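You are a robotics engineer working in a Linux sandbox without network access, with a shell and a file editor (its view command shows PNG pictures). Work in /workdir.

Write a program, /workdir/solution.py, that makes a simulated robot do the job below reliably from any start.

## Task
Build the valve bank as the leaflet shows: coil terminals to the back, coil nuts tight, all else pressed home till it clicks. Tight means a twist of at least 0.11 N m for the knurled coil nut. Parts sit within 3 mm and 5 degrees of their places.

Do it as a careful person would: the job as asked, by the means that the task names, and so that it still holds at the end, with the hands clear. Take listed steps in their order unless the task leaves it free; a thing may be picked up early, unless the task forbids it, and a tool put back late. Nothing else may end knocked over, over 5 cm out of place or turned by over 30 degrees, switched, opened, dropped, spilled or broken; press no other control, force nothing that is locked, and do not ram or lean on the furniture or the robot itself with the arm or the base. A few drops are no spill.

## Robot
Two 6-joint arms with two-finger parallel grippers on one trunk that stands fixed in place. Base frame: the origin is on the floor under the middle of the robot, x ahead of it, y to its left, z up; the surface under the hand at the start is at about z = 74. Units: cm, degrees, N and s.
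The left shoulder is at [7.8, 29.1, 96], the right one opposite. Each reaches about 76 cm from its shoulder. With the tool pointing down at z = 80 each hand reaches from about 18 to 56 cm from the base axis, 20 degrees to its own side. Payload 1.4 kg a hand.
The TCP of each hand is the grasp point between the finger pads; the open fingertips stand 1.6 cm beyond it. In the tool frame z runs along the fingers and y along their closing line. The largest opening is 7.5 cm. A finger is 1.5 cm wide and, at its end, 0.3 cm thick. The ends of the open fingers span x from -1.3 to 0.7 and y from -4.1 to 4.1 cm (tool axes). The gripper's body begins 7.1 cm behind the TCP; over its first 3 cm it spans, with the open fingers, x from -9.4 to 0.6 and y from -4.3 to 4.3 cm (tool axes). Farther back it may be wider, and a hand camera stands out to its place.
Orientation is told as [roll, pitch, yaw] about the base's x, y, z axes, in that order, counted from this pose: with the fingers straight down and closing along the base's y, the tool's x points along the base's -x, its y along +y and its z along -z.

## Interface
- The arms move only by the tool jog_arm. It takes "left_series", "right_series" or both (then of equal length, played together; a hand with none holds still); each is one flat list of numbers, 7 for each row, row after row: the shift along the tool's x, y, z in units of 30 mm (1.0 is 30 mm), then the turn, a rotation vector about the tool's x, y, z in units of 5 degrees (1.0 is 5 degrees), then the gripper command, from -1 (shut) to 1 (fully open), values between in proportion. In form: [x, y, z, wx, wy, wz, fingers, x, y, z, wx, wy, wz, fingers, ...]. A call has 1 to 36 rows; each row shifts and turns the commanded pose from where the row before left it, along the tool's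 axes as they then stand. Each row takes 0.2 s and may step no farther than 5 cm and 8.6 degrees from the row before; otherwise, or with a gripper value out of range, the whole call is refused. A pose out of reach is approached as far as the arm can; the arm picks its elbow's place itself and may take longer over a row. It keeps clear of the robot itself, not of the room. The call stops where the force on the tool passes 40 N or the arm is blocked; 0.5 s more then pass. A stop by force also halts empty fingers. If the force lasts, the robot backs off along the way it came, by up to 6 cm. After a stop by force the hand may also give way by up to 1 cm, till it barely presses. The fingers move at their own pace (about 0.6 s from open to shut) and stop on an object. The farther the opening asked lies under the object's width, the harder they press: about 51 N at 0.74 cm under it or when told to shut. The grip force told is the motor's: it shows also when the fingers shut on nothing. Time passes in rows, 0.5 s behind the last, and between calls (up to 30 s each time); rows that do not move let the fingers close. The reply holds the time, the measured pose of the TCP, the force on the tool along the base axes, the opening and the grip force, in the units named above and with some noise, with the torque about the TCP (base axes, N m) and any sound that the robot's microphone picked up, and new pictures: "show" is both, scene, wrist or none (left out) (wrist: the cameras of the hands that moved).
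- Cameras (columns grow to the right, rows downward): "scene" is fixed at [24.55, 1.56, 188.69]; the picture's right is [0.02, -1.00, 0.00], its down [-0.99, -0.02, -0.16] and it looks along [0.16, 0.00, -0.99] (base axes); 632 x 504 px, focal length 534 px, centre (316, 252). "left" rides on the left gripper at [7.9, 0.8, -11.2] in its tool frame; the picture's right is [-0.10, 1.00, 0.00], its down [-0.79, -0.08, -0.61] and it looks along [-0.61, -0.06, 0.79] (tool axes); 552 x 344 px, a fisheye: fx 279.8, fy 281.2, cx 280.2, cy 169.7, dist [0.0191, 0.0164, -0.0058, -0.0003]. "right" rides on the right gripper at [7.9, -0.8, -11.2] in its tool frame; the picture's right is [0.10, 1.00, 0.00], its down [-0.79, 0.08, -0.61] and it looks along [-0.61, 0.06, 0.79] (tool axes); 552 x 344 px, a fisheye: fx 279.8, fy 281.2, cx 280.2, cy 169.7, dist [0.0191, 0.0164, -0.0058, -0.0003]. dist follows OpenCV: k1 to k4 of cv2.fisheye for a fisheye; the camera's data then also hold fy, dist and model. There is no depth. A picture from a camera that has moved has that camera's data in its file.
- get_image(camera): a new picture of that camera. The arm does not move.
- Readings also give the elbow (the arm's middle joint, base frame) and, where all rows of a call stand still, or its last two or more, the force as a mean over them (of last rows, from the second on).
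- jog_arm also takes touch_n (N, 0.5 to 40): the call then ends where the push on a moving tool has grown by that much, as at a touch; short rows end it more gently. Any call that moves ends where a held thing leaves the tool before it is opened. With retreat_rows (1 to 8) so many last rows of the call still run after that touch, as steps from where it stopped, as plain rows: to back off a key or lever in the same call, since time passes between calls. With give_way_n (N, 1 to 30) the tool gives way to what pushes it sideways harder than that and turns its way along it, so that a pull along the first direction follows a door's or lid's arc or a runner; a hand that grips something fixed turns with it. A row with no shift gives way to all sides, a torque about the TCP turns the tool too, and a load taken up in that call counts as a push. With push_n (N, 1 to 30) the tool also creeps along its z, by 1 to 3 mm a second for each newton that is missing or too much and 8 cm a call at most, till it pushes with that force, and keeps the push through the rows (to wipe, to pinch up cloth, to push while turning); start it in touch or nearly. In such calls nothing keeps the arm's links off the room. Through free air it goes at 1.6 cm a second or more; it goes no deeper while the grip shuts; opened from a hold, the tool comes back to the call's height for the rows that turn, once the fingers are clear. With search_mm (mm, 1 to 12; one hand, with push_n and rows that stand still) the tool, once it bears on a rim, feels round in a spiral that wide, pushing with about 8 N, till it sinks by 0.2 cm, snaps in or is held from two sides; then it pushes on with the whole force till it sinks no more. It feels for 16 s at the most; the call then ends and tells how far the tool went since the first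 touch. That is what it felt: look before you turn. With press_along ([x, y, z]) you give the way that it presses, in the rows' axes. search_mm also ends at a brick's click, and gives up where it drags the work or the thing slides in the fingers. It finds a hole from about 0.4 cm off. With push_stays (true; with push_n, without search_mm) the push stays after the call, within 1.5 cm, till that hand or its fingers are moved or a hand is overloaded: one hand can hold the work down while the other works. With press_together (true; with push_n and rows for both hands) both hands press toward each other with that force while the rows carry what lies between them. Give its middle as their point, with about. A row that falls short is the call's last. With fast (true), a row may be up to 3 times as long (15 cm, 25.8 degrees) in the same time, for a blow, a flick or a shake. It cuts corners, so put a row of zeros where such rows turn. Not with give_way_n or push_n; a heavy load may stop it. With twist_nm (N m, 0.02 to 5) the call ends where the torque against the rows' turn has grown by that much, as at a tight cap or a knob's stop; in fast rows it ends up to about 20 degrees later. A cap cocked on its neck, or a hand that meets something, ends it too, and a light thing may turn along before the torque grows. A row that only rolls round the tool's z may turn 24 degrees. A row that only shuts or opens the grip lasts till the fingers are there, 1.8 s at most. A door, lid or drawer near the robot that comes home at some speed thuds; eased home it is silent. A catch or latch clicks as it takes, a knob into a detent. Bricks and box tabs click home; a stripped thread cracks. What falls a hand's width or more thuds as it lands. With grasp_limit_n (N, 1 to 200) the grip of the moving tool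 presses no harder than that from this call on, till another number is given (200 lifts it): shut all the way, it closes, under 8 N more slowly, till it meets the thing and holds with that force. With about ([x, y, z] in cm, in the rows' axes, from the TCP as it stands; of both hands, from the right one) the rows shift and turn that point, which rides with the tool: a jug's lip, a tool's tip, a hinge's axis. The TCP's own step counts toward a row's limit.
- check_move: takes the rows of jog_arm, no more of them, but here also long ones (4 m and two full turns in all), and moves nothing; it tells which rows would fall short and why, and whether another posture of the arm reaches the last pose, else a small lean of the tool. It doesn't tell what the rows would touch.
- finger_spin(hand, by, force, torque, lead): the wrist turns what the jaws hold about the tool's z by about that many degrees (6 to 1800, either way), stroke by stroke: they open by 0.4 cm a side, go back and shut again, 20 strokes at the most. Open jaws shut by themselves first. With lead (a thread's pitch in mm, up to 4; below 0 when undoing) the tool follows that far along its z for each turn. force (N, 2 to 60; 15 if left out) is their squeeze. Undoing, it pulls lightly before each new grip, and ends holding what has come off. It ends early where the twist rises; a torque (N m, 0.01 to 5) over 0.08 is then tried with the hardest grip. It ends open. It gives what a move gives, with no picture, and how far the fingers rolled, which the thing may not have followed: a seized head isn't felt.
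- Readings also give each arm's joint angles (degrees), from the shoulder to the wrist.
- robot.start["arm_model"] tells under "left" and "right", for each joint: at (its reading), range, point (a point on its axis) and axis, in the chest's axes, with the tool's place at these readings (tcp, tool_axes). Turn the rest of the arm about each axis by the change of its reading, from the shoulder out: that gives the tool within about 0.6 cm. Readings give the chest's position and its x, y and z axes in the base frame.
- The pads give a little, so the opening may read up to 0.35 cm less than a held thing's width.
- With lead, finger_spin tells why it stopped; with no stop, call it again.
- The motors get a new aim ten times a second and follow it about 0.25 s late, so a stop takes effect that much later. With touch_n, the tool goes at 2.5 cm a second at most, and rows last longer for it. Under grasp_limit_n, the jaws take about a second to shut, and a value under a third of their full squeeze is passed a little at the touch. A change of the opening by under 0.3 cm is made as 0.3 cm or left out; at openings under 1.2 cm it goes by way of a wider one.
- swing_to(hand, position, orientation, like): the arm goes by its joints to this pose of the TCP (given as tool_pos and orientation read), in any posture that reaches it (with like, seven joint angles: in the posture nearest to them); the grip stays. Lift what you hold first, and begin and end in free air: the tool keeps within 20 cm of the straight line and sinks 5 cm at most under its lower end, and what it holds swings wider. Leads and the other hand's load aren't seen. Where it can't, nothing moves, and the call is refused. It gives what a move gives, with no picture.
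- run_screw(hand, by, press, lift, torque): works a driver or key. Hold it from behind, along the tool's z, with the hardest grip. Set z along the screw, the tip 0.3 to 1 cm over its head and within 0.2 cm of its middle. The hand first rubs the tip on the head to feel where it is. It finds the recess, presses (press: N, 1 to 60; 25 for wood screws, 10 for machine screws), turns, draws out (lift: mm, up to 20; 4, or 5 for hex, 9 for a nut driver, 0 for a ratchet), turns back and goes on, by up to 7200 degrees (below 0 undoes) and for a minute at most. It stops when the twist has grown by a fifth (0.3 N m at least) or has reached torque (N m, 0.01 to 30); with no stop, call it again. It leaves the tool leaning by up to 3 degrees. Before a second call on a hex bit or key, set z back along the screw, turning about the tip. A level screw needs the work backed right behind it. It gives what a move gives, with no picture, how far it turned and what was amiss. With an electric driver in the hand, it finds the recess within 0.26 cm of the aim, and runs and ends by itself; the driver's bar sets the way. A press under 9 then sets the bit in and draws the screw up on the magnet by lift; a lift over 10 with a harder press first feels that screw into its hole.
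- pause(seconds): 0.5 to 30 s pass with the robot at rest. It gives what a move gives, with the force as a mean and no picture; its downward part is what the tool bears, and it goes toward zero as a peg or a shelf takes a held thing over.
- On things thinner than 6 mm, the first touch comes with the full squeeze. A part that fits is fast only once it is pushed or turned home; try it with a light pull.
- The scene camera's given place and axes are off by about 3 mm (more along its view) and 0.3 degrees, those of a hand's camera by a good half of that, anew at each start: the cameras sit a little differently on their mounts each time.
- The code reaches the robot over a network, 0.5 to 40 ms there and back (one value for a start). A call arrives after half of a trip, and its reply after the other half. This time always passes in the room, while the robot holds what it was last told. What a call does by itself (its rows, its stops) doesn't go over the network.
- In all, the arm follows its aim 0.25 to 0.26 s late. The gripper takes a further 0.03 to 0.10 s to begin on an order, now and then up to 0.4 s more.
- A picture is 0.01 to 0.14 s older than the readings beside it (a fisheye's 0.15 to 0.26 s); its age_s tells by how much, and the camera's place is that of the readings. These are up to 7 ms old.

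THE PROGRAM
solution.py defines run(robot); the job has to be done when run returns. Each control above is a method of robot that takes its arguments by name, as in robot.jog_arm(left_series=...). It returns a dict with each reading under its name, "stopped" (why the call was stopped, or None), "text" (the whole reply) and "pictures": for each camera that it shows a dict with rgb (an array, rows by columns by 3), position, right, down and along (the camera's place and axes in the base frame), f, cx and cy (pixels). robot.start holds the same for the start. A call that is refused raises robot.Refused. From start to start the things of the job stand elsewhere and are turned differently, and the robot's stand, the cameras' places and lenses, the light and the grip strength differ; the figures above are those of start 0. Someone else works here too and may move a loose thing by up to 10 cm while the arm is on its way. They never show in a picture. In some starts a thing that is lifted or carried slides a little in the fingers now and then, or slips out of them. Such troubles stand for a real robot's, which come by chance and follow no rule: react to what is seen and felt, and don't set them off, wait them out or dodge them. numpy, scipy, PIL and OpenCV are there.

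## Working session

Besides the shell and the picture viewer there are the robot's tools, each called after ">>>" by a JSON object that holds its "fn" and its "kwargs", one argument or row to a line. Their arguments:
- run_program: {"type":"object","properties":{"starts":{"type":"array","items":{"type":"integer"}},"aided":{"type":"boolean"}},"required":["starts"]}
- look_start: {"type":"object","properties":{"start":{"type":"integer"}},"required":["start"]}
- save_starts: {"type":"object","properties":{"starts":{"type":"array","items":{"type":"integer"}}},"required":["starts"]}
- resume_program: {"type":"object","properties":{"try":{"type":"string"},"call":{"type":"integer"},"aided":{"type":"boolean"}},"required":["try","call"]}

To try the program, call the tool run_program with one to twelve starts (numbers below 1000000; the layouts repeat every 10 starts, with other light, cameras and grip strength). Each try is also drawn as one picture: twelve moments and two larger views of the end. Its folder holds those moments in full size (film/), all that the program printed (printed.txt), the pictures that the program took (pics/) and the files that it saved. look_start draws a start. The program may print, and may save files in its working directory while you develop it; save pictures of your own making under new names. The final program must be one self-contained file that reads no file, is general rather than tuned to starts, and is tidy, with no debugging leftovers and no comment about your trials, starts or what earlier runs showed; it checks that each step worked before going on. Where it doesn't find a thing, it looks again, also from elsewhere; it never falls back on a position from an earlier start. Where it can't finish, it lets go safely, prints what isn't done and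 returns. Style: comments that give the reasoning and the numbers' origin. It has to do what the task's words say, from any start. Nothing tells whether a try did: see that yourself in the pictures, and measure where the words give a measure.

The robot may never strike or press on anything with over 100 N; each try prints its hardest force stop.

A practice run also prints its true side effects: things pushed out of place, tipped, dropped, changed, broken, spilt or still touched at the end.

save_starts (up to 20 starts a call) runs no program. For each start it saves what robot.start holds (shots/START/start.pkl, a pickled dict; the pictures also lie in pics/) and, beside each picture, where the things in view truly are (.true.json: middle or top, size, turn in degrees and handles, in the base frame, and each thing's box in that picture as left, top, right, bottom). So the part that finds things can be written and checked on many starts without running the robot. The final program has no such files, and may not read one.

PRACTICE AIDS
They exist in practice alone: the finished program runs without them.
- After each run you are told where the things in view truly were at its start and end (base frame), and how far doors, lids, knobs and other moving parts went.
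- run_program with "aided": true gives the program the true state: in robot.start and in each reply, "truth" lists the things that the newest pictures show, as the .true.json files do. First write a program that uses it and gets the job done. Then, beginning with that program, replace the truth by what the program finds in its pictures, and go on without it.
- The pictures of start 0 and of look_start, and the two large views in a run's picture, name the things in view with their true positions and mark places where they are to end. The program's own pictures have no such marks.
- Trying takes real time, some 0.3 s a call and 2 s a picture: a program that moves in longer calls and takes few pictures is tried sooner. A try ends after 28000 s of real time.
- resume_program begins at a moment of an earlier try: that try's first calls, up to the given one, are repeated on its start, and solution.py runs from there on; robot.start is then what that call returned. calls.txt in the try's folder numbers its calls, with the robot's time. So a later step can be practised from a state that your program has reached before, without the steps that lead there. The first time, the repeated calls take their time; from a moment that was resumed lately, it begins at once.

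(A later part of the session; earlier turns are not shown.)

```bash
cd /workdir; cat src/a_head.py src/b_shape.py
```

```text
"""Builds the valve bank of the leaflet with two soft arms and their hand cameras."""
import contextlib
import functools
import itertools

import cv2
import numpy as np
from scipy import fft, ndimage
from scipy.spatial import ConvexHull
from scipy.spatial.transform import Rotation

TABLE = 74.0                      # cm, the bench top (task sheet)
EX, EY, EZ = np.eye(3)


# ---------------------------------------------------------------- poses
# A pose is a 4 x 4 matrix in cm; angles are in degrees. Most helpers take stacks of them.

def turn(vector):
    vector = np.asarray(vector, float)
    flat = Rotation.from_rotvec(np.radians(vector.reshape(-1, 3))).as_matrix()
    return flat.reshape(vector.shape[:-1] + (3, 3))


def turn_of(matrix):
    return np.degrees(Rotation.from_matrix(matrix[..., :3, :3]).as_rotvec())


def pose(rotation=np.eye(3), place=(0, 0, 0)):
    rotation, place = np.asarray(rotation, float), np.asarray(place, float)
    out = np.zeros(np.broadcast_shapes(rotation.shape[:-2], place.shape[:-1]) + (4, 4))
    out[..., :3, :3], out[..., :3, 3], out[..., 3, 3] = rotation, place, 1
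    return out


def shift(*xyz):
    return pose(place=xyz[0] if len(xyz) == 1 else xyz)


def spin(axis, angle):
    return pose(turn(np.multiply.outer(angle, axis)))


def inverse(m):
    back = np.swapaxes(m[..., :3, :3], -1, -2)
    return pose(back, -(back @ m[..., :3, 3:])[..., 0])


def carry(m, points):
    """Points of a pose's own frame, in the outer frame."""
    points = np.asarray(points, float)
    return points @ np.swapaxes(m[..., :3, :3], -1, -2) + (m[..., None, :3, 3] if m.ndim > 2 else m[:3, 3])


def gap(a, b):
    """Shift and turn, in the outer axes, that lead from pose a to pose b."""
    return np.r_[b[:3, 3] - a[:3, 3], turn_of(b[:3, :3] @ a[:3, :3].T)]


def moved(m, step):
    """The pose after such a shift and turn."""
    return pose(turn(step[3:]) @ m[:3, :3], m[:3, 3] + step[:3])


def unit(v):
    return v / np.maximum(np.linalg.norm(v, axis=-1, keepdims=True), 1e-9)


def norm(v):
    return np.linalg.norm(v, axis=-1)


class Snag(Exception):
    """A step did not work out; the caller looks again and tries anew."""



# ---------------------------------------------------------------- shapes
# Typical RGB of each material beside the bench's, and how much its log brightness varies with light and gloss.
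PAINTS = {"bench": (149, 165, 177, 0.2), "black": (52, 53, 54, 0.42), "hole": (28, 28, 28, 0.65),
          "grey": (92, 93, 94, 0.3), "white": (220, 219, 215, 0.25), "cream": (188, 185, 176, 0.33),
          "steel": (150, 151, 152, 0.48), "brass": (132, 111, 58, 0.42), "blue": (60, 95, 162, 0.28),
          "green": (68, 148, 93, 0.28), "yellow": (228, 186, 66, 0.24), "orange": (220, 122, 76, 0.26),
          "red": (160, 55, 52, 0.28), "paper": (172, 171, 168, 0.15)}
PAINT = {name: k for k, name in enumerate(PAINTS)}
COLOUR = np.log(np.array([p[:3] for p in PAINTS.values()], np.float32) + 25)
SIDES = [(0, 1, 2), (4, 6, 5), (0, 4, 1), (2, 3, 6), (0, 2, 4), (1, 5, 3)]
RIMS = np.array([(a, a | bit) for a in range(8) for bit in (1, 2, 4) if not a & bit])


def wedge(paint, *levels):
    """A six-sided block between two rectangles, each given as (x range, y range, z)."""
    return paint, np.array([(x, y, z) for xs, ys, z in levels for y in sorted(ys) for x in sorted(xs)], float)


def box(paint, xs, ys, zs):
    return wedge(paint, (xs, ys, zs[0]), (xs, ys, zs[1]))


def peg(paint, radius, zs, x=0.0, y=0.0):
    return paint, np.array([x, y, radius, *zs], float)


def both(half):
    return -half, half


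class Solid:
    """A rigid shape of blocks and upright cylinders."""

    def __init__(self, *pieces):
        blocks, pegs = [[p for p in pieces if p[1].ndim == n] for n in (2, 1)]
        self.paints = np.array([PAINT[p[0]] for p in blocks + pegs])
        self.corners = np.array([p[1] for p in blocks]).reshape(-1, 8, 3)
        self.pegs = np.array([p[1] for p in pegs]).reshape(-1, 5)
        a, b, c = np.moveaxis(self.corners[:, SIDES], 2, 0)
        self.normals = unit(np.cross(c - a, b - a)).reshape(-1, 3)
        self.offsets = (self.normals * a.reshape(-1, 3)).sum(axis=1)
        self.points = np.vstack([self.outline(np.array([99.0, 0, 0]), 0.25)[0], self.corners.reshape(-1, 3)])
        self.middle = (self.points.min(axis=0) + self.points.max(axis=0)) / 2
        self.radius = norm(self.points - self.middle).max() + 0.05

    def cast(self, eyes, rays):
        """Distance to each ray's first hit (inf for none), the paint there and a number for the face."""
        eyes, rays = np.atleast_2d(eyes), np.where(np.abs(rays) < 1e-7, 1e-7, rays)
        rate = (rays @ self.normals.T).reshape(len(rays), -1, 6) + 1e-12
        reach = (self.offsets - eyes @ self.normals.T).reshape(len(eyes), -1, 6) / rate
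        entry = np.where(rate < 0, reach, -np.inf)
        near, face, far = entry.max(axis=2), entry.argmax(axis=2), np.where(rate > 0, reach, np.inf).min(axis=2)
        off, flat = eyes[:, None, :2] - self.pegs[:, :2], (rays[:, :2] ** 2).sum(axis=1)[:, None]
        along = off[..., 0] * rays[:, :1] + off[..., 1] * rays[:, 1:2]
        square = along ** 2 - flat * ((off ** 2).sum(axis=2) - self.pegs[:, 2] ** 2)
        root = np.sqrt(np.maximum(square, 0))
        low, high = [(self.pegs[:, k] - eyes[:, 2:]) / rays[:, 2:] for k in (3, 4)]
        mantle, lid = np.where(square > 0, (-along - root) / flat, np.inf), np.minimum(low, high)
        near, face = np.hstack([near, np.maximum(mantle, lid)]), np.hstack([face, mantle > lid])
        far = np.hstack([far, np.minimum((root - along) / flat, np.maximum(low, high))])
        near[(near > far) | (near < 0)] = np.inf
        piece, ray = near.argmin(axis=1), np.arange(len(rays))
        return near[ray, piece], self.paints[piece], face[ray, piece]

    def outline(self, eye, step):
        """Points and directions along all edges, and along the cylinders' contours as seen from the eye."""
        ends, points, ways = [self.corners[:, RIMS].reshape(-1, 2, 3)], [], []
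        for x, y, radius, low, high in self.pegs:
            angle = np.linspace(0, 2 * np.pi, max(8, int(2 * np.pi * radius / step)), endpoint=False) + 0.1
            ring = np.column_stack([np.cos(angle), np.sin(angle), 0 * angle])
            for z in (low, high) if high - low > 0.05 else (high,):
                points.append(ring * radius + [x, y, z])
                ways.append(np.cross(EZ, ring))
            spread = np.arccos(radius / max(np.hypot(eye[0] - x, eye[1] - y), radius))
            angles = np.arctan2(eye[1] - y, eye[0] - x) + np.array([spread, -spread])
            ends.append([[(x + radius * np.cos(a), y + radius * np.sin(a), z) for z in (low, high)] for a in angles])
        ends = np.vstack(ends)
        span = ends[:, 1] - ends[:, 0]
        counts = np.where(norm(span) < 0.12, 0, np.maximum(norm(span) // step, 1)).astype(int)
        line = np.repeat(np.arange(len(ends)), counts)
        share = (np.arange(len(line)) - (np.cumsum(counts) - counts)[line] + 0.5) / counts[line]
        return np.vstack(points + [ends[line, 0] + span[line] * share[:, None]]), np.vstack(ways + [unit(span[line])])


def trace(things, eye, rays):
    """As Solid.cast, for a list of (solid, pose) and rays from one eye; the bench lies behind it all."""
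    best, paints, faces = np.full(len(rays), np.inf), np.zeros(len(rays), int), np.full(len(rays), -1)
    for solid, place in things:
        to = carry(place, solid.middle) - eye
        close = np.flatnonzero(to @ to - (rays @ to) ** 2 < solid.radius ** 2)
        for some in np.array_split(close, len(close) // 4000 + 1) if len(close) else []:
            far, paint, face = solid.cast(carry(inverse(place), eye), rays[some] @ place[:3, :3])
            wins = far < best[some]
            best[some[wins]], paints[some[wins]], faces[some[wins]] = far[wins], paint[wins], face[wins]
    return best, paints, faces


# All sizes were measured by fitting these shapes to close-up pictures. Each frame is that of the finished
# bank: x to the back, y to the left, z up from the thing's underside.
DECK, PIN = 3.6, 0.8                                         # the manifold's top and its pins
END_PORTS = [(2.41, -14.78), (-2.35, -14.78), (2.04, 14.98), (-2.72, 14.98)]      # right and left, back and front
BODY, TUBE, TIP, FRONT_PORT = 2.8, 2.4, 6.0, -2.7            # a valve's top, its tube's place and tip, its port
COIL, NUT = 2.6, 1.2                                         # heights
COLOURS = ["blue", "green", "yellow", "orange", "black"]     # the stations from the left, as the leaflet shows
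STATIONS = [9.6, 4.8, 0.0, -4.8, -9.6]


def manifold_shape():
    pieces = [box("white", both(4.54), both(12.32), (0.6, DECK)), box("black", both(5.01), both(19.93), (0.1, 0.6))]
    for side in (1, -1):
        pieces.append(box("grey", both(4.73), (side * 12.32, side * 17.54), (0.6, DECK + 0.02)))
        pieces += [peg("steel", 0.5, (0.6, 0.75), x, side * 18.8) for x in both(3.8)]
    for port in END_PORTS:
        pieces += [peg("brass", 0.82, (DECK, DECK + 0.03), *port), peg("hole", 0.5, (DECK, DECK + 0.035), *port)]
    for paint, y in zip(COLOURS, STATIONS):
        pieces += [peg("black", 0.34, (DECK, DECK + 0.01), x - 0.05, y) for x in (-1, 0, 1)]
        pieces += [peg("steel", 0.4, (DECK, DECK + PIN), -2.34, y), peg("steel", 0.25, (DECK, DECK + 0.66), 2.05, y),
                   box(paint, (-4.55, -3.95), (y - 1.4, y + 1.4), (DECK - 2.21, DECK + 0.01))]
    return Solid(*pieces)


def valve_shape(paint):
    ports = [peg(ring, radius, (BODY, BODY + rise), x) for x in (FRONT_PORT, -0.8)
             for ring, radius, rise in (("white", 0.67, 0.01), ("hole", 0.39, 0.02))]
    return Solid(box("black", both(3.8), both(1.1), (0, 0.9)), box(paint, both(3.8), both(1.1), (0.9, BODY)),
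                 box(paint, (0.47, 1.0), both(1.08), (BODY, 3.1)), peg("steel", 0.39, (BODY, 5.3), TUBE),
                 peg("steel", 0.36, (5.3, TIP), TUBE), *ports)


def turned_shape(*steps):
    """A stack of cylinders, each given as paint, radius and the height of its top."""
    return Solid(*[peg(paint, radius, (low, high)) for (paint, radius, high), low in zip(steps, [0] + [s[2] for s in steps])])


def finger_shape(width):
    """The two wedge fingers at an opening, in the tool's frame."""
    # Place along z, the far edge's x, and the thickness; the camera's side is flat, at x = 0.63.
    levels = [(-6.3, -6.0, 2.4), (-5.11, -4.87, 2.3), (-1.1, -2.52, 0.67), (1.46, -0.63, 0.245)]
    return Solid(*[wedge("black", *[((x, 0.63), (side * width / 2, side * (width / 2 + thick)), z) for z, x, thick in pair])
                   for side in (1, -1) for pair in zip(levels, levels[1:])])


RAIL = Solid(box("black", (-9.4, 1.2), both(5.0), (-12.0, -6.3)))


class Kind:
    """A kind of thing: its shape, its most telling paint, and its poses at rest with its middle over the origin.

    downs are the ways, in its own frame, that may point down; the first few (usual) are the common ones.
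    """

    def __init__(self, name, paint, solid, downs=(-EZ,), usual=1, round_=False):
        self.name, self.paint, self.solid, self.usual, self.round = name, paint, solid, usual, round_
        self.downs, self.rests, self.bulk = unit(np.array(downs, float)), [], ConvexHull(solid.points).volume
        for down in self.downs:
            axis = np.cross(EZ, down) if abs(down[2]) < 0.999 else EX
            rest = spin(unit(axis), np.degrees(np.arccos(-down[2])))
            middle, low = carry(rest, solid.middle), carry(rest, solid.points)[:, 2].min()
            self.rests.append(shift(-middle[0], -middle[1], -low) @ rest)

    def rest_of(self, place):
        return int(np.argmax(-self.downs @ place[2, :3]))


PLATFORM = Kind("platform", "black", Solid(box("black", (-9.0, 16.3), both(44.0), (TABLE, 85.5))))     # the robot's own
MANIFOLD = Kind("manifold", "white", manifold_shape())
RACK = Kind("rack", "white", Solid(box("white", both(4.35), both(7.5), (0, 2.0)),
                                   *[peg("grey", 0.4, (2.0, 2.01), x, y) for x in both(2.68) for y in (-5.25, 0, 5.25)]))
LEAFLET = Kind("leaflet", "paper", Solid(wedge("paper", ((0, 0.4), both(20.8), 0), ((15.0, 15.4), both(20.8), 26.2))))
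VALVES = [Kind(c + " valve", c, valve_shape(c), [-EZ, EY, -EY, EX, -EX, (-3.2, 0, 5.85)], 3) for c in COLOURS[:4]]
PLATE = Kind("plate", "black", Solid(box("black", both(3.8), both(1.1), (0, 1.78)),
                                     box("white", (-3.45, -2.62), both(0.81), (1.78, 1.79))), [-EZ, EY, -EY, EZ, EX, -EX])
COIL_KIND = Kind("coil", "black", Solid(box("black", both(1.3), both(1.07), (0.03, 2.55)), peg("hole", 0.47, (2.55, 2.56)),
                                        peg("hole", 0.47, (0.02, 0.03)), box("white", (1.3, 2.08), both(0.76), (0.8, 2.54)),
                                        *[box("brass", (2.08, 2.68), (y - 0.05, y + 0.05), (1.35, 1.87)) for y in both(0.4)]),
                 [-EZ, EY, -EY, EZ, -EX])
NUT_KIND = Kind("nut", "hole", Solid(peg("steel", 0.7, (0, 0.25)), peg("steel", 1.0, (0.25, NUT)),
                                     peg("hole", 0.41, (-0.01, NUT + 0.01))), [-EZ, EX, EZ], round_=True)
STOPPER = Kind("stopper", "red", turned_shape(("steel", 0.25, 1.02), ("red", 0.635, 2.8)), [EX, EZ], round_=True)
# These turn a nut or a stopper over on the spot, so that its collar or stem is on the other side.
OVER = {NUT_KIND: shift(0, 0, NUT) @ spin(EX, 180), STOPPER: shift(0, 0, 1.02 + 2.8) @ spin(EX, 180)}
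SILENCER = Kind("silencer", "cream", turned_shape(("steel", 0.39, 1.4), ("blue", 0.88, 1.9), ("cream", 0.88, 4.96)),
                [EX, EZ], round_=True)
NIPPLE = Kind("nipple", "brass", turned_shape(("steel", 0.39, 1.4), ("brass", 0.87, 3.2), ("brass", 0.52, 3.85),
                                              ("brass", 0.36, 4.28), ("brass", 0.48, 5.02)), [EX], round_=True)
GAUGE = Kind("gauge", "white", turned_shape(("steel", 0.39, 1.25), ("brass", 0.65, 2.25), ("black", 1.95, 4.17), ("white", 1.78, 4.18)),
             [-EZ, (2.25, 0, -1.56), EX, EZ], 2, round_=True)
```

```bash
cd /workdir; cat src/c_see.py
```

```text
# ---------------------------------------------------------------- pictures

class Picture:
    """A picture and its camera (pinhole or fisheye)."""

    def __init__(self, data, camera=None):
        self.rgb = data["rgb"]
        axes = Rotation.from_matrix(np.column_stack([data["right"], data["down"], data["along"]]))
        self.pose = pose(axes.as_matrix(), data["position"]) if camera is None else camera
        self.focal = np.array([data["f"], data.get("fy", data["f"])])
        self.centre = np.array([data["cx"], data["cy"]]) - 0.5
        self.bend = np.array(data["dist"]) if data.get("model") == "fisheye" else None
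        self.blurred = {}

    def stretch(self, angle):
        return 1 + angle ** 2 * np.polyval(self.bend[::-1], angle ** 2)

    def pixels(self, points):
        """Pixels of points in the camera's frame."""
        if self.bend is None:
            return points[..., :2] / points[..., 2:] * self.focal + self.centre
        angle = np.arctan2(norm(points[..., :2]), points[..., 2])[..., None]
        return unit(points[..., :2]) * angle * self.stretch(angle) * self.focal + self.centre

    def project(self, points):
        return self.pixels(carry(inverse(self.pose), points))

    def rays(self, pixels):
        """Directions of pixels in the camera's frame."""
        flat = (np.asarray(pixels, float) - self.centre) / self.focal
        if self.bend is None:
            return unit(np.concatenate([flat, np.ones_like(flat[..., :1])], axis=-1))
        angle = radius = norm(flat)[..., None]
        for _ in range(4):
            angle = radius / self.stretch(angle)
        return np.concatenate([unit(flat) * np.sin(angle), np.cos(angle)], axis=-1)

    def on_level(self, pixels, z):
        way = self.rays(pixels) @ self.pose[:3, :3].T
        return self.pose[:3, 3] + way * (z - self.pose[2, 3]) / way[..., 2:]

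    def smooth(self, sigma):
        if sigma not in self.blurred:
            self.blurred[sigma] = cv2.GaussianBlur(self.rgb.astype(np.float32), (0, 0), sigma)
        return self.blurred[sigma]


def sample(image, pixels):
    """Interpolated values of an image at an array of pixels."""
    flat = pixels.reshape(-1, 2).astype(np.float32)
    grid = np.resize(flat, (len(flat) // 512 + 1, 512, 2))
    out = cv2.remap(image, grid[..., 0], grid[..., 1], cv2.INTER_LINEAR, borderMode=cv2.BORDER_REPLICATE)
    return out.reshape((-1,) + image.shape[2:])[:len(flat)].reshape(pixels.shape[:-1] + image.shape[2:])



class Edges:
    """The visible edges of some things in a picture: points, pixels, normals and expected changes of colour."""

    def __init__(self, picture, things, others, spacing):
        eye, points, ways = picture.pose[:3, 3], [], []
        for solid, place in things:
            local = carry(inverse(place), eye)
            p, w = solid.outline(local, spacing * norm(solid.points - local).min() / picture.focal[0])
            points.append(carry(place, p))
            ways.append(w @ place[:3, :3].T)
        points, ways, scene = np.vstack(points), np.vstack(ways), things + others
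        pixels = picture.project(points)
        keep = ((pixels > 4) & (pixels < np.array(picture.rgb.shape[1::-1]) - 5)).all(axis=1)
        keep[keep] = trace(scene, eye, unit(points[keep] - eye))[0] > norm(points[keep] - eye) - 0.06
        points, pixels = points[keep], pixels[keep]
        normals = unit((picture.project(points + 0.01 * ways[keep]) - pixels)[:, ::-1] * [-1, 1])
        (far_a, a, face_a), (far_b, b, face_b), (_, before, _), (_, beyond, _) = [
            trace(scene, eye, picture.rays(pixels + k * normals) @ picture.pose[:3, :3].T) for k in (-1.3, 1.3, -4, 4)]
        change = COLOUR[b] - COLOUR[a]
        # Steel mirrors its surroundings and may look lighter or darker than what lies beside it.
        sure = (norm(change) > 0.45) & (((a != PAINT["steel"]) & (b != PAINT["steel"])) | (norm(change) > 1.7))
        crease = (face_a != face_b) | (np.abs(np.minimum(far_a, 999) - np.minimum(far_b, 999)) > 0.5)
        # An edge right beside something nearer, or a faint one beside a bold one, would be taken for that.
        keep = np.abs(np.minimum(far_a, far_b) - norm(points - eye)) < 0.7
        keep &= sure | (((a != b) | crease) & (before == a) & (beyond == b))
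        self.points, self.pixels, self.normals = points[keep], pixels[keep], normals[keep]
        self.sure, self.change = sure[keep], unit(change[keep])

    def response(self, steps):
        """How well colour steps (edges by places by RGB) match what each edge should show."""
        return np.where(self.sure[:, None], np.einsum("esc,ec->es", steps, self.change), 0.7 * norm(steps))

    def measure(self, picture, reach):
        """Pixels along each normal to the best matching edge within reach, and its strength from 0 to 1."""
        along = np.arange(-reach - 1, reach + 1.01, 0.5)
        lines = self.pixels[:, None] + along[:, None] * self.normals[:, None]
        aside = (self.normals[:, ::-1] * [-1, 1])[:, None]
        values = sum(sample(picture.smooth(0.6), lines + k * aside) for k in (-1, 0, 1)) / 3
        r = self.response((values[:, 4:] - values[:, :-4]) / (values.mean(axis=1, keepdims=True) + 25))
        peaks = (r[:, 1:-1] >= r[:, :-2]) & (r[:, 1:-1] > r[:, 2:])
        merit = peaks * np.sqrt(np.maximum(r[:, 1:-1], 0)) * np.exp(-0.75 * (along[3:-3] / reach) ** 2)
        best, edge = merit.argmax(axis=1) + 1, np.arange(len(r))
        before, top, after = r[edge, best - 1], r[edge, best], r[edge, best + 1]
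        offsets = along[best + 2] + 0.25 * (before - after) / np.minimum(before - 2 * top + after, -1e-6)
        strength = np.clip((top - 0.04) / 0.25, 0, 1) * (merit.max(axis=1) > 0)
        return np.where(strength > 0, offsets, 0), strength

    def vote(self, picture, reach):
        """As measure, but for the shift and turn of the whole outline that matches best."""
        logs = np.log(picture.smooth(1.5) + 25)
        slopes = [cv2.Sobel(logs, -1, 1, 0) / 8, cv2.Sobel(logs, -1, 0, 1) / 8]
        grid = np.arange(-reach, reach + 0.1, 2.0)
        shifts = np.stack(np.meshgrid(grid, grid), axis=-1).reshape(-1, 2)
        swirl = (self.pixels - self.pixels.mean(axis=0))[:, ::-1] * [-1, 1]
        best, turns = (-np.inf, None), int(0.07 * norm(swirl).mean() * min(1, reach / 30) / 3)
        for k in range(-turns, turns + 1):
            moves = shifts + (swirl * 3 * k / norm(swirl).mean())[:, None]
            steps = sum(sample(slopes[a], self.pixels[:, None] + moves) * self.normals[:, a, None, None] for a in (0, 1))
            votes = np.clip(self.response(steps), -0.1, 0.12) * np.where(self.sure, 1, 0.5)[:, None]
            score = votes.mean(axis=0) * (1 - 0.15 * (norm(shifts) / reach) ** 2)
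            if score.max() > best[0]:
                best = score.max(), moves[:, score.argmax()]
        return (best[1] * self.normals).sum(axis=1), np.ones(len(self.pixels))


def spread(*sigmas, axes=np.eye(3)):
    """Covariance of a pose that is known to so many cm and degrees along the given axes."""
    frame = np.kron(np.eye(2), axes[:3, :3])
    return frame @ np.diag(np.square(sigmas)) @ frame.T


class Fit:
    """Moves a rigid group of things about a centre until its edges match a picture.

    doubt is the covariance of that motion; reach is how many pixels off the first guess may be.
    Gives the motion, the weight of what was seen, and the share of the edges that matched.
    """

    def __init__(self, picture, things, others, centre, doubt, reach=10, spacing=4, guess=(0, 0, 0)):
        def motion(s):
            return moved(shift(centre), s) @ shift(-centre)

        step, prior, fine = np.r_[guess, 0.0, 0, 0], np.linalg.inv(doubt), [4, 2.5, 2]
        self.motion, self.weight, self.share, self.count = motion(step), np.zeros((6, 6)), 0.0, 0
        for stage, width in enumerate(([reach, 7] if reach > 20 else [reach] if reach > 4 else []) + fine):
            voting = stage == 0 and reach > 4
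            edges = Edges(picture, [(s, self.motion @ p) for s, p in things], others, spacing * (1 + voting * reach / 30))
            if len(edges.points) < 10:
                return
            offsets, strength = (edges.vote if voting else edges.measure)(picture, width)
            points, goal = carry(inverse(self.motion), edges.points), edges.pixels + offsets[:, None] * edges.normals
            for k in range(5):
                misses = np.array([((picture.project(carry(motion(step + d), points)) - goal) * edges.normals).sum(axis=1)
                                   for d in np.vstack([np.zeros(6), 1e-3 * np.eye(6)])])
                miss, slope = misses[0], (misses[1:] - misses[0]).T / 1e-3
                # Neighbouring points err alike, so each counts as if it were good to 1.5 px only.
                trust = strength / 2.25 / (1 + (miss / (99 if voting else max(0.6, width / 2 * 0.7 ** k))) ** 2) ** 2
                self.weight = slope.T @ (slope * trust[:, None])
                damping = np.diag([4, 4, 4, 1, 1, 1.0]) * voting
                step = step - np.linalg.solve(self.weight + prior + damping, slope.T @ (trust * miss) + prior @ step)
            self.motion = motion(step)
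        self.step, self.share, self.count = step, np.mean(strength * (np.abs(miss) < 1)), len(miss)
        self.edges, self.matched = edges, strength * (np.abs(miss) < 1) #DEBUG


def lattice(centre, half, pitch):
    """Level grid of points, rows along x, reaching at least half cm each way."""
    steps = np.arange(-int(half / pitch), int(half / pitch) + 1) * pitch
    return np.stack(np.meshgrid(steps, steps, [0.0], indexing="ij"), axis=-1)[:, :, 0] + centre


def tone(logs):
    """Brightness, and two colour differences that shade hardly changes."""
    return logs.mean(axis=-1), np.stack([logs[..., 0] - logs[..., 1], logs[..., 2] - logs[..., 1]], axis=-1)


class Finder:
    """Finds things that rest on the bench by the colours that a picture shows against the known ones."""

    def __init__(self, picture, known, bench):
        self.picture, self.known, self.bench, self.eye = picture, known, bench, picture.pose[:3, 3]
        # The bare bench serves as the grey card for this picture's exposure and colour cast.
        spots = picture.on_level(lattice([picture.centre[0], picture.centre[1], 0], 310, 10)[..., :2], TABLE).reshape(-1, 3)
        spots = spots[self.in_view(spots) & bench(spots)]
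        spots = spots[np.isinf(trace(known, self.eye, unit(spots - self.eye))[0])]
        seen = sample(picture.smooth(1.0), picture.project(spots)) if len(spots) > 20 else [PAINTS["bench"][:3]]
        self.gain = np.float32(PAINTS["bench"][:3] / np.median(seen, axis=0))

    def in_view(self, points):
        pixels = self.picture.project(points)
        return ((pixels > 1) & (pixels < np.array(self.picture.rgb.shape[1::-1]) - 2)).all(axis=-1)

    def evidence(self, points, top, kind):
        """Log odds, for each paint, that a point shows it on a kind of thing rather than what is known to lie there."""
        seen = sample(self.picture.smooth(0.5), self.picture.project(points))
        light, hue = tone(np.log(seen * self.gain + 25))
        hue *= np.clip((235 - seen.min(axis=-1, keepdims=True)) / 20, 0, 1)          # burnt-out pixels have no hue
        likely = []
        for (*_, gloss), mean_light, mean_hue in zip(PAINTS.values(), *tone(COLOUR)):
            # Shade and sheen wash a colour out, but hardly shift it sideways.
            way, grain = unit(mean_hue + 1e-4), 0.01 + 2.5 / np.exp(mean_light)
            along, across = np.hypot(grain, 0.26 * norm(mean_hue)), np.hypot(grain, 0.08 * norm(mean_hue))
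            off = hue - mean_hue * np.clip(1 - 1.4 * (light - mean_light), 0.5, 1.05)[..., None]
            far = ((light - mean_light) / gloss) ** 2 + (off @ way / along) ** 2 + (off @ (way[::-1] * [1, -1]) / across) ** 2
            likely.append((1 + far / 6) ** -4.5 / (gloss * along * across) + 2.0)
        likely, rays = np.array(likely, np.float32), unit(points - self.eye)
        far, paint, _ = [a.reshape(light.shape) for a in trace(self.known, self.eye, rays.reshape(-1, 3))]
        # What is known may be a little off its place, or in shade.
        near = ndimage.maximum_filter(paint == np.arange(len(PAINTS))[:, None, None], (1, 3, 3))
        likely[0] = behind = np.maximum((likely * near).max(axis=0), 0.1 * likely.max(axis=0) * np.isfinite(far))
        odds = np.clip(np.log(likely / (0.9 * behind + 0.1 * likely[1:].mean(axis=0))), -3, 4)
        # A nut hardly differs from the bench but for its hole, which is darker than all of the ring round it.
        pitch = norm(points[0, 1] - points[0, 0])
        ring = np.abs(norm(lattice(0, 0.7 + pitch, pitch)) - 0.68) < pitch / 2
        dip = np.clip(ndimage.minimum_filter(light, footprint=ring) - light - 0.05, 0, 0.5)
        odds[PAINT["hole"]] += 30 * dip * ~near[[PAINT["hole"], PAINT["black"], PAINT["grey"]]].any(axis=0)
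        if kind is NUT_KIND:
            # On its edge it mirrors the bench's own colour, but is patchy where the bench is smooth.
            even = cv2.medianBlur(np.uint8(np.clip(100 * light - 320, 0, 255)), 2 * int(2 / pitch) + 1) / 100 + 3.2
            patchy = ndimage.gaussian_filter(np.abs(light - even) * (odds[PAINT["steel"]] > -2), 0.15 / pitch)
            bare = ~ndimage.maximum_filter(np.isfinite(far), 2 * int(0.6 / pitch) + 1)
            odds[PAINT["steel"]] += 25 * np.clip(patchy - 0.025, 0, 0.1) * bare
        hidden = np.isfinite(far) & (self.eye[2] + np.minimum(far, 999) * rays[..., 2] > top) | near[PAINT["paper"]]
        foot = self.eye + rays * ((TABLE - self.eye[2]) / rays[..., 2:])
        return odds * (self.in_view(points) & ~hidden & self.bench(foot))

    def search(self, kind, around, reach, rests=None, yaws=None, level=TABLE):
        """The best pose within reach of a spot, with its score (log odds times cm²) and that score per cm²."""
        solid, best = kind.solid, (-np.inf, 0.0, None)
        pitch = min(solid.radius ** 0.7 / 7.5, 0.5)
        for k in range(len(kind.rests)) if rests is None else rests:
            rest = kind.rests[k]
            height = carry(rest, solid.points)[:, 2].max()
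            centre = np.array([around[0], around[1], level + height / 2])
            tries = np.arange(0, 360, 7.5 if solid.radius > 2.5 else 15) if yaws is None else yaws
            poses = shift(around[0], around[1], level) @ spin(EZ, np.array(tries[:1] if kind.round and abs(rest[2, 2]) > 0.99 else tries, float)) @ rest
            tips = carry(poses, solid.points[::7]) - self.eye
            half = min(np.abs(self.eye + tips * (centre[2] - self.eye[2]) / tips[..., 2:] - centre).max() + 3 * pitch, 3 * solid.radius)
            rays = unit(lattice(centre, half, pitch) - self.eye)
            size, back = len(rays), inverse(poses)
            far, paints, _ = solid.cast(np.repeat(carry(back, self.eye[None])[:, 0], size ** 2, axis=0),
                                        (rays.reshape(-1, 3) @ poses[:, :3, :3]).reshape(-1, 3))
            inside, paints = np.isfinite(far).reshape(-1, size, size), paints.reshape(-1, size, size)
            paints = np.where(inside, paints, np.where(ndimage.maximum_filter(inside, (1, 5, 5)), 0, -1))
            used = np.unique(paints[paints >= 0])
            odds = self.evidence(lattice(centre, half + reach, pitch), level + 0.8 * height, kind)[used]
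            shape, count = (fft.next_fast_len(odds.shape[1]),) * 2, odds.shape[1] - size + 1
            masks = (paints[:, None] == used[:, None, None]).astype(np.float32)
            # Small features (a hole, a label, a tube) tell the most, so they count more than their area.
            masks *= np.where(used > 0, np.clip(inside.sum() / masks.sum(axis=(0, 2, 3)) / 3, 1, 2.5), 1)[:, None, None]
            scores = fft.irfft2((fft.rfft2(odds.astype(np.float32), shape) * fft.rfft2(masks, shape).conj()).sum(axis=1), shape)
            # An uncommon way of lying has to match clearly better than a common one.
            scores = scores[:, :count, :count] * pitch ** 2 * (1 if k < kind.usual else 0.7)
            yaw, i, j = np.unravel_index(scores.argmax(), scores.shape)
            if scores.max() > best[0]:
                offset = (np.array([i, j]) - (count - 1) / 2) * pitch
                best = scores.max(), scores.max() / max(inside[yaw].sum() * pitch ** 2, 1), shift(*offset, 0) @ poses[yaw]
        return best

    def two_faced(self, kind, place):
        """Whether a lying part looks the same either way round from here.

        A nut always does; a stopper does if seen along its axis, when its stem hides behind the cap or mirrors it.
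        """
        end_on = abs(place[:3, 2] @ unit(self.eye - place[:3, 3])) > 0.65
        return abs(place[2, 2]) < 0.1 and (kind is NUT_KIND or kind is STOPPER and end_on)

    def identify(self, thing, reach, level):
        """The pose of a part near where it was (or None), and the share of its outline that shows there.

        Colours tell where it is, but the outline which way up it lies.
        """
        kind = thing.kind
        found = [self.search(kind, thing.middle, reach, [k], level=level) for k in range(len(kind.rests))]
        best, top = (-1.0, None, 0.0), max(score for score, _, _ in found)
        for score, match, place in sorted(found, key=lambda f: -f[0]):
            if match > 0.2 and score > 0.5 * top:
                if self.two_faced(kind, place) and place[:3, 2] @ thing.pose[:3, 2] < 0:
                    place = place @ OVER[kind]
                slack = spread(0.3, 0.3, 0.4, 1, 1, 8)
                fit = Fit(self.picture, [(kind.solid, place)], self.known, carry(place, kind.solid.middle), slack, 7, 2.5)
                as_before = kind.rest_of(place) == kind.rest_of(thing.pose)
                merit = fit.share * fit.count / (fit.count + 20) + 0.4 * score / top + 0.07 * as_before
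                log('      rest',kind.rest_of(place),score,match,fit.share,fit.count) #DEBUG
                best = (merit, place, fit.share) if merit > best[0] else best
        return best[1:]

    def seeds(self, kind, paint, centre, reach):
        """The spots of about a kind's size that are richest in a paint, best first."""
        points = lattice([centre[0], centre[1], TABLE + 1.2], reach, 0.3)
        odds = np.maximum(self.evidence(points, TABLE + 9, kind)[PAINT[paint]], 0)
        # Taking off the wider surroundings keeps patches of glare from ranking high.
        rich = np.subtract(*[ndimage.gaussian_filter(odds, kind.solid.radius * k) for k in (1.2, 4)])
        peaks = np.argwhere((rich == ndimage.maximum_filter(rich, 5)) & (rich > 0.05))
        return [points[i, j] for i, j in sorted(peaks, key=lambda p: -rich[tuple(p)])]
```

```bash
cd /workdir; cat src/e_arm.py
```

```text
# ---------------------------------------------------------------- the arms
# Link lengths, from robot.start["arm_model"]: the shoulder is 2 cm off the first joint's axis,
# then come the upper arm, the cranked forearm, the wrist link and the TCP, 4.41 cm off the roll axis.
SHOULDER, UPPER, FORE, WRIST = 2.0, 26.4, np.array([24.5, 6.0]), 7.4
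TCP = pose([[0, 0, 1], [0, 1, 0], [-1, 0, 0]], [16.63, 0, -4.41])
DOWN = pose(np.diag([-1.0, 1.0, -1.0]))             # the tool pose that reads [0, 0, 0]
JOINTS = [0, 1, 3, 4, 5, 6]                         # the third of the seven readings is a dummy
# Degrees by which each joint stops short of its aim (friction), and its droop, as the readings show them.
STICK = np.array([0.25, 1.35, 0.95, 0.75, 0.78, 0.82])
DROOP = np.array([0.0, 0.25, 0.2, 0.0, 0.0, 0.0])
# Share of that lag by which a link trails its own motor, as the hand camera shows it; of any more lag, FLEX.
GIVE, FLEX = np.array([0.50, 0.06, 0.05, 0.18, 0.25, 0.52]), 0.08
# A pulse of one row starts to move a wrist joint at this many degrees, and moves it by this share of the rest.
PULSE_START, PULSE_GAIN = np.array([1.6, 1.25, 1.15]), np.array([0.68, 0.45, 0.45])
SPRING = np.array([80.0, 80, 80, 11, 10, 7])              # N m per radian that the aim leads, from the force readings
PARK = np.array([95.0, -5.0, 105.0, 75.0, 0.0, 0.0])   # pointing sideways, out of the scene camera's way


class Arm:
    """One arm: kinematics, moves that allow for friction, and a running estimate of its true pose.

    Joint angles are kept with the signs of the right arm and with the wrist's 90 degrees taken off.
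    """

    def __init__(self, robot, side):
        self.robot, self.side = robot, side
        model, chest = robot.start["arm_model"][side], np.array(robot.start["chest position"])
        mirror = np.sign(model["axis"][0][2])
        self.signs = np.array([mirror, 1, 1, 1, -mirror, mirror])
        self.zero = np.array([0, 0, 0, 0, 90.0, 0])
        self.limits = np.sort((np.array(model["range"])[JOINTS].T - self.zero) * self.signs, axis=0)
        self.base = chest + [model["point"][0][0], model["point"][0][1], model["point"][1][2]]
        self.outward = np.sign(self.base[1])
        self.grip, self.q, self.heard, self.halted = 1.0, None, "", ""
        self.pops = []                                          # where the hand was when a push fit came out
        self.fits = [] #DEBUG
        self.edges = np.array([-STICK, STICK]) - DROOP          # how far the aim must lead to move a joint either way
        self.pulses = np.array([PULSE_START, PULSE_START])
        # Unknowns of the true pose and their spread: 6 joint offsets, sag of three joints, GIVE's error,
        # the shoulder's place, the camera's mount, and a remainder that holds only near the last look.
        self.spread = np.r_[1.0, 1.0, 1.5, 2.0, 1.5, 3.0, [0.08, 0.15, 0.5], [0.15, 0.04, 0.04, 0.1, 0.15, 0.15],
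                            [0.6] * 3, [0.15] * 3, [0.2] * 3, [0.12] * 3, [0.25] * 3]
        self.errors, self.doubt = np.zeros(len(self.spread)), np.diag(self.spread ** 2)
        self.note(robot.start)
        self.aim = self.q.copy()
        self.aim_pose = self.read.copy()
        self.mount = inverse(self.read) @ Picture(robot.start["pictures"][side]).pose

    def frames(self, q):
        """Poses of the six joints and of the TCP."""
        q = np.asarray(q, float)
        out = [shift(self.base) @ spin(EZ, q[..., 0])]
        for link, axis, angle in (((SHOULDER, 0, 0), EY, q[..., 1]), ((0, 0, UPPER), EY, q[..., 2] - 90),
                                  ((FORE[0], 0, FORE[1]), EY, q[..., 3]), ((WRIST, 0, 0), EZ, q[..., 4]),
                                  ((0, 0, 0), EX, q[..., 5])):
            out.append(out[-1] @ pose(turn(np.multiply.outer(angle, axis)), link))
        return out + [out[-1] @ TCP]

    def forward(self, q):
        return self.frames(q)[-1]

    def jacobian(self, q):
        """cm and degrees at the TCP for each degree of each joint."""
        frames = np.array(self.frames(q))
        axes = frames[np.arange(6), :3, [2, 1, 1, 1, 2, 0]]
        return np.vstack([np.radians(np.cross(axes, frames[6, :3, 3] - frames[:6, :3, 3])).T, axes.T])

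    def solve(self, tool):
        """Joint angles (elbow up) for TCP poses; NaN where the arm is too short."""
        hand = tool @ inverse(TCP)
        wrist = hand[..., :3, 3] - self.base
        q1 = np.degrees(np.arctan2(wrist[..., 1], wrist[..., 0]))
        r = turn(np.multiply.outer(-q1, EZ)) @ hand[..., :3, :3]
        pitch = np.arctan2(-r[..., 2, 0], r[..., 0, 0])
        q5 = np.degrees(np.arcsin(np.clip(r[..., 1, 0], -1, 1)))
        q6 = np.degrees(np.arctan2(-r[..., 1, 2], r[..., 1, 1]))
        out = norm(wrist[..., :2]) - SHOULDER - WRIST * np.cos(pitch)
        up = wrist[..., 2] + WRIST * np.sin(pitch)
        fore, crank = norm(FORE), np.arctan2(FORE[0], FORE[1])
        cosine = (out ** 2 + up ** 2 - UPPER ** 2 - fore ** 2) / (2 * UPPER * fore)
        bend = np.arccos(np.where(np.abs(cosine) < 1, cosine, np.nan))
        q2 = np.degrees(np.arctan2(out, up) - np.arctan2(fore * np.sin(bend), UPPER + fore * np.cos(bend)))
        q3 = np.degrees(bend - crank) + 90
        return np.stack([q1, q2, q3, np.degrees(pitch) - q2 - q3 + 90, q5, q6], axis=-1)

    def room(self, q):
        """Degrees left to the nearest joint limit; the elbow's is where it is nearly straight."""
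        low = np.maximum(self.limits[0], [-125, -30, 20, -88, -70, -118])
        high = np.minimum(self.limits[1], [125, 118, 150, 88, 70, 118])
        return np.nan_to_num(np.minimum(q - low, high - q), nan=-99).min(axis=-1)

    # -- the true pose

    def bias(self, q, errors):
        """What the links' angles have beyond the readings; the sag grows with each joint's lever."""
        reach = np.radians(np.cumsum(q[..., 1:4], axis=-1))
        lever = np.stack([9 * np.sin(reach[..., 0]) + 5 * np.sin(reach[..., 1]), 5 * np.sin(reach[..., 1]),
                          np.sin(reach[..., 2])], axis=-1)
        out = np.broadcast_to(errors[:6], q.shape).copy()
        out[..., 1:4] += (errors[6:9] + [0.06, 0.1, 0.5]) * lever
        return out

    def true_pose(self, q, lag=0.0, errors=None):
        e = self.errors if errors is None else errors
        play = np.clip(lag, -1.4 * STICK, 1.4 * STICK)
        tool = self.forward(q + self.bias(q, e) + (GIVE + e[9:15]) * play + FLEX * (lag - play))
        return pose(turn(e[27:30]) @ tool[..., :3, :3], tool[..., :3, 3] + e[15:18] + e[24:27])

    def lens(self, errors=None):
        """The camera in the tool's frame."""
        return moved(self.mount, (self.errors if errors is None else errors)[18:24])

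    @property
    def tool(self):
        return self.true_pose(self.q, self.q - self.aim)

    def joints_for(self, tool):
        """The readings at which the tool truly has this pose."""
        e = self.errors
        links = self.solve(pose(turn(-e[27:30]) @ tool[..., :3, :3], tool[..., :3, 3] - e[15:18] - e[24:27]))
        return links - self.bias(links - self.bias(links, e), e)

    def observe(self, picture, things, others, centre, slack, guess=(0, 0, 0), carried=False, least=0.35):
        """Fits things in a picture, and shares what is amiss between the arm's unknowns and their own slack.

        This is a Kalman update. It gives the fit, whose motion then leads to the things' true poses, or None.
        """
        tool = self.tool

        def seen(e):
            now = self.true_pose(self.q, self.q - self.aim, e)
            motion = picture.pose @ inverse(now @ self.lens(e)) @ (now @ inverse(tool) if carried else np.eye(4))
            return gap(shift(centre), motion @ shift(centre))

        picture.pose = tool @ self.lens()
        slope = np.array([seen(self.errors + 1e-3 * d) for d in np.eye(len(self.errors))]).T / 1e-3
        doubt = slope @ self.doubt @ slope.T + slack
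        reach = np.clip(2.5 * np.sqrt(np.trace(doubt[:3, :3])) * picture.focal[0] / norm(centre - picture.pose[:3, 3]), 5, 44)
        size = max(solid.radius for solid, _ in things)
        fit, ray = None, unit(centre - picture.pose[:3, 3])
        # Distance shows only as size, so a poor fit is tried again from nearer and from farther.
        for depth in (0, -0.9, 0.9):
            if fit is None or fit.share < 0.55:
                again = Fit(picture, things, others, centre, doubt, 7 if np.any(guess) else reach, np.clip(size, 2, 5), guess + depth * ray)
                fit = again if fit is None or again.share > fit.share + 0.08 else fit
        log('      obs',len(things),round(size,1),'reach',round(reach),'share',round(fit.share,2),fit.count,getattr(fit,'step',None)); self.fits.append(fit) #DEBUG
        if fit.share < least or fit.count < 20:
            return None
        gain = self.doubt @ slope.T @ np.linalg.inv(doubt)
        self.errors = self.errors + gain @ fit.step
        self.doubt = self.doubt - gain @ (doubt - np.linalg.inv(np.linalg.inv(doubt) + fit.weight)) @ gain.T
        before, picture.pose = picture.pose, self.tool @ self.lens()
        fit.motion = picture.pose @ inverse(before) @ fit.motion
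        return fit

    def note(self, reply):
        """Takes in a reply's readings."""
        self.reply, side = reply, self.side
        self.width = reply[side + "_grip_width"]
        sounds = " ".join(line for line in reply["text"].splitlines() if line.startswith("heard"))
        self.heard += sounds
        self.pops += [reply[side + "_tool_pos"]] * ("pop" in sounds)
        if extra(reply) and self.q is not None: log('   !!',extra(reply)) #DEBUG
        rotation = Rotation.from_euler("xyz", reply[side + "_orientation"], degrees=True).as_matrix()
        self.read = pose(rotation, reply[side + "_tool_pos"]) @ DOWN
        q = (np.array(reply[side + "_joint angles"])[JOINTS] - self.zero) * self.signs
        # The joints are told to 0.1 degree only; the pose, told to 0.1 mm, refines them.
        slope, trust = self.jacobian(q), np.diag([9.0, 9, 9, 1, 1, 1])
        q = q + np.linalg.solve(slope.T @ trust @ slope + np.eye(6), slope.T @ trust @ gap(self.forward(q), self.read))
        if self.q is not None:
            # The remainder fades over some 20 degrees of joint travel.
            keep = np.ones(len(self.errors))
            keep[24:] = np.exp(-norm(q - self.q) / 20)
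            self.errors = self.errors * keep
            self.doubt = self.doubt * np.outer(keep, keep) + np.diag(self.spread ** 2 * (1 - keep ** 2))
        self.q = q

    # -- moving

    def send(self, aims, grip=None, rest=0, **options):
        """Plays joint aims as rows, then rest rows that stand still."""
        self.grip = self.grip if grip is None else grip
        rows, poses = [], [self.aim_pose]
        for tool in list(self.forward(np.array(aims))) if len(aims) else []:
            step = inverse(poses[-1]) @ tool
            rows.append(np.r_[step[:3, 3] / 3, turn_of(step) / 5, self.grip])
            poses.append(tool)
        rows += [np.r_[np.zeros(6), self.grip]] * rest
        poses += poses[-1:] * rest
        for first in range(0, len(rows), 36):
            series = [round(float(v), 5) for row in rows[first:first + 36] for v in row]
            self.note(self.robot.jog_arm(**{self.side + "_series": series}, **options))
            text = self.reply["text"]
            self.halted = self.reply["stopped"] or ("short" if "commanded pose is now" in text or "out of reach" in text else "")
            if self.halted or "push_n" in options:
                return self.reset_aim()
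            self.aim_pose = poses[min(first + 36, len(rows))]
            self.aim = self.solve(self.aim_pose)

    def reset_aim(self):
        """Sets the commanded pose anew, by a swing to where the tool already is.

        A stop or a push leaves that pose unknown, and over some hundred rows it drifts by millimetres.
        """
        aim = self.forward(self.slack())
        angles = Rotation.from_matrix((aim @ DOWN)[:3, :3]).as_euler("xyz", degrees=True)
        try:
            self.note(self.robot.swing_to(hand=self.side, position=aim[:3, 3].tolist(), orientation=angles.tolist(),
                                          like=self.reply[self.side + "_joint angles"]))
        except self.robot.Refused:
            log('   REFUSED swing') #DEBUG
            aim = self.read if self.halted else self.aim_pose
        self.aim_pose, self.aim = aim, self.solve(aim)

    def follow(self, path, speed=4.0, push=0.0, **options):
        """Runs through joint postures, leading each joint by its friction. speed is in cm a row, push in N downward."""
        aims, q, lead = [], self.q, np.clip(self.aim - self.q, *self.edges)
        for goal in path:
            probe = self.forward(np.linspace(q, goal, 7))
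            length = 6 * max(norm(np.diff(probe[:, :3, 3], axis=0)).max() / speed,
                             norm(turn_of(inverse(probe[:-1]) @ probe[1:])).max() / min(2 * speed, 7.0))
            count = max(1, int(np.ceil(length)))
            # A joint that hardly has to move is left as it is.
            lead = np.where(np.abs(goal - q) > 0.1, self.lead(goal - q), lead)
            aims += list(np.linspace(q, goal, count + 1)[1:] + lead + self.springs(goal, -push * EZ, np.zeros(3)))
            q, way = goal, goal - q
        self.send(self.paced(aims), **options)
        if not self.halted and not push:
            # The lag scatters from move to move, so the rule follows it only slowly.
            self.edges += 0.12 * (self.aim - self.q - self.edges) * np.array([way < -0.3, way > 0.3])
            self.edges = np.clip(self.edges, *np.array([[-2 * STICK, 0.3 * STICK], [-0.3 * STICK, 2 * STICK]]) - DROOP)

    def lead(self, way):
        return np.where(way > 0, self.edges[1], self.edges[0])

    def paced(self, aims):
        """The aims within the joints' ranges and split into steps that a row may take."""
        out = [self.aim]
        for aim in np.clip(aims, np.maximum(self.limits[0] + 0.5, [-180, -90, 16, -90, -90, -180]), self.limits[1] - 0.5):
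            step = gap(*self.forward(np.array([out[-1], aim])))
            count = int(max(norm(step[:3]) / 4.7, norm(step[3:]) / 8.1)) + 1
            out += list(np.linspace(out[-1], aim, count + 1)[1:])
        return out[1:]

    def line(self, goal, step=1.0):
        """Joint postures along the straight line to a true TCP pose."""
        start = self.true_pose(self.q)
        way = gap(start, goal)
        count = int(max(norm(way[:3]) / step, norm(way[3:]) / (8 * step))) + 1
        path = self.joints_for(np.array([moved(start, way * k / count) for k in range(1, count + 1)]))
        if self.room(path).min() < -3:
            raise Snag("out of reach")
        return path

    def slope_at(self, point, q=None):
        """As jacobian, for a point that rides with the tool."""
        q = self.q if q is None else q
        slope = self.jacobian(q)
        slope[:3] += np.radians(np.cross(slope[3:].T, self.true_pose(q)[:3, :3] @ point)).T
        return slope

    def springs(self, q, force, point):
        """The lag at which the motors push a point that rides with the tool with a force (N along the base's axes)."""
        return np.degrees(force @ np.degrees(self.slope_at(point, q)[:3]) / 100 / SPRING) if force.any() else np.zeros(6)

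    def slack(self):
        """The aim midway between the friction's edges, at which the aim's own scatter stirs no joint."""
        return self.q + self.edges.mean(axis=0)

    def over(self, goal, point, height):
        """The pose from which the shoulder alone swings a point of the tool down by height cm to the goal."""
        q = self.joints_for(goal)
        if self.room(q) < -3:
            raise Snag("out of reach")
        return self.true_pose(q + np.eye(6)[1] * height / self.slope_at(point, q)[2, 1])

    def raised(self, tool, height):
        """The pose straight above, as the shoulder and the wrist's pitch reach it while the elbow stays as it is."""
        q = self.joints_for(tool)
        if self.room(q) < -3:
            raise Snag("out of reach")
        for _ in range(4):
            q[[1, 3]] += np.linalg.lstsq(self.jacobian(q)[:3, [1, 3]], height / 4 * EZ, rcond=None)[0]
        return self.true_pose(q)

    def poise(self, goal, point, height, level, within, twist):
        """Stops height cm (give or take level) above a goal, where the shoulder alone swings a point onto its place.

        The big joints stick and jump by millimetres, so the last of the miss is taken out with pulses of the wrist.
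        twist is the turn about the vertical, in degrees, that does no harm. Tells whether the hand had to move.
        """
        over = self.over(goal, point, max(height, 0.5))
        trust, runs = np.diag(np.array([within, within, np.inf, 2.0, 2.0, twist]) ** -2.0), 0
        boost = 0.0
        for k in range(12):
            slope = self.slope_at(point)
            miss = gap(self.true_pose(self.q) @ shift(point), goal @ shift(point))
            high, arc = -miss[2] - height, slope[:, 1] / slope[2, 1]
            miss, wrist = miss - arc * miss[2], slope[:, 3:] - np.outer(arc, slope[2, 3:])
            log('      poise',high+height,miss,self.aim-self.q) #DEBUG
            aside = norm(miss[:2]) > within * (1 + k // 4 / 3) or abs(miss[5]) > twist
            if runs < 3 and (abs(high) > 2.5 or norm(miss[:2]) > 0.8 or norm(miss[3:5]) > 3 + runs):
                runs += 1
                self.follow(self.line(over), 1.0, rest=3)
            elif high < -level or high > level and not aside:
                # Short swings tend to fall short by 1 to 3 mm.
                boost = np.clip(boost * (boost * high > 0) + 0.1 * np.sign(high), -0.5, 0.5)
                self.lower(high + boost, point)
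                self.relax()
            elif aside:
                self.pulse(np.linalg.solve(wrist.T @ trust @ wrist + 0.3 * np.eye(3), wrist.T @ trust @ miss))
            else:
                break
            if self.halted:
                raise Snag("the arm was stopped")
        return k > 0

    def pulse(self, step):
        """Moves the wrist joints a little by a brief kick of their aims, and learns how hard a kick each needs."""
        step = np.clip(step, -1.3, 1.3) * (np.abs(step) > 0.06)
        way, before = ((step > 0).astype(int), np.arange(3)), self.q
        kick = np.sign(step) * self.pulses[way] + step / PULSE_GAIN
        self.send(self.paced([self.slack() + np.r_[0, 0, 0, kick], self.slack() + np.r_[0, 0, 0, step]]))
        short = np.sign(step) * (step - (self.q - before)[3:])
        self.pulses[way] = np.clip(self.pulses[way] + 0.55 * short, 0.7, 3.2)
        log('      pulse',step,self.q-before,self.pulses.ravel()) #DEBUG

    def lower(self, depth, point):
        """Swings down by the shoulder alone; what the tool meets stops it softly, at about 3 N for each cm too many."""
        step = depth / -self.slope_at(point)[2, 1]
        aims = np.tile(self.slack(), (int(abs(depth) / 0.6) + 2, 1))
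        aims[:, 1] = self.q[1] + self.lead(step)[1] + np.linspace(0, step, len(aims))
        b=self.q #DEBUG
        self.send(self.paced(aims), rest=1)
        log('      lower',depth,step,self.q-b,self.edges[:,1]) #DEBUG

    def relax(self):
        """Takes all push off, so that nothing jumps when the hand lets go; a loaded arm springs back in stages."""
        for _ in range(3):
            before = self.q
            self.send(self.paced([self.slack()]))
            if np.abs(self.q - before).max() < 0.3:
                break

    def pressing(self, force, point):
        """The aim that pushes a point that rides with the tool down with so many N."""
        lag = self.springs(self.q, -force * EZ, point)
        return self.q + lag + np.where(np.abs(lag) > 0.2, self.lead(lag), 0)

    def press(self, point, forces):
        """Pushes down harder step by step, till something clicks home or the arm can give no more."""
        for force in forces:
            if self.clicked() or self.width < 0.3 and self.thing:
                break
            aim = self.pressing(force, point)
            self.send(self.paced([aim]), rest=1)
            log('      press',force,carry(self.tool,point),self.reply[self.side+'_ft_force'],self.width,self.heard,self.halted) #DEBUG
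            # A stem binds if the push is a little aslant; swaying it round by 3 N finds the straight one.
            if force >= 20 and not self.clicked() and not self.halted:
                self.send(self.paced(np.vstack([aim + self.springs(self.q, 3 * spin(EZ, ROUND[::2])[:, :3, 0], point), aim])), rest=1)
                log('      press',force+100,carry(self.tool,point),self.reply[self.side+'_ft_force'],self.width,self.heard,self.halted) #DEBUG
            if self.halted:
                break

    def clicked(self):
        return "snap" in self.heard or "click" in self.heard

    def open(self, width):
        self.send([], grip=min(width / 3.75 - 1, 1.0), rest=3)

    def shut(self, force=200):
        self.send([], grip=-1.0, rest=3, grasp_limit_n=force)

    def look(self):
        """A picture at rest, with the best estimate of the camera's pose."""
        self.reset_aim()
        self.send([], rest=1, show="wrist")
        pictures = self.reply["pictures"] or self.robot.get_image(camera=self.side)["pictures"]
        # Even at rest, the play in the joints lets the remainder drift a little from look to look.
        self.doubt[24:, 24:] += np.diag((0.15 * self.spread[24:]) ** 2)
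        picture = Picture(pictures[self.side], self.tool @ self.lens())
        self.fits=[]; REC.append(dict(tag=TAG[0],t=self.reply['time'],side=self.side,held=getattr(self,'held',None),pic=small(pictures[self.side]),pose=picture.pose,tool=self.tool,q=self.q,aim=self.aim,width=self.width,truth=self.reply.get('truth'),fits=self.fits,errors=self.errors)); log('    look',len(REC)-1,TAG[0],self.reply['time']) #DEBUG
        return picture
```

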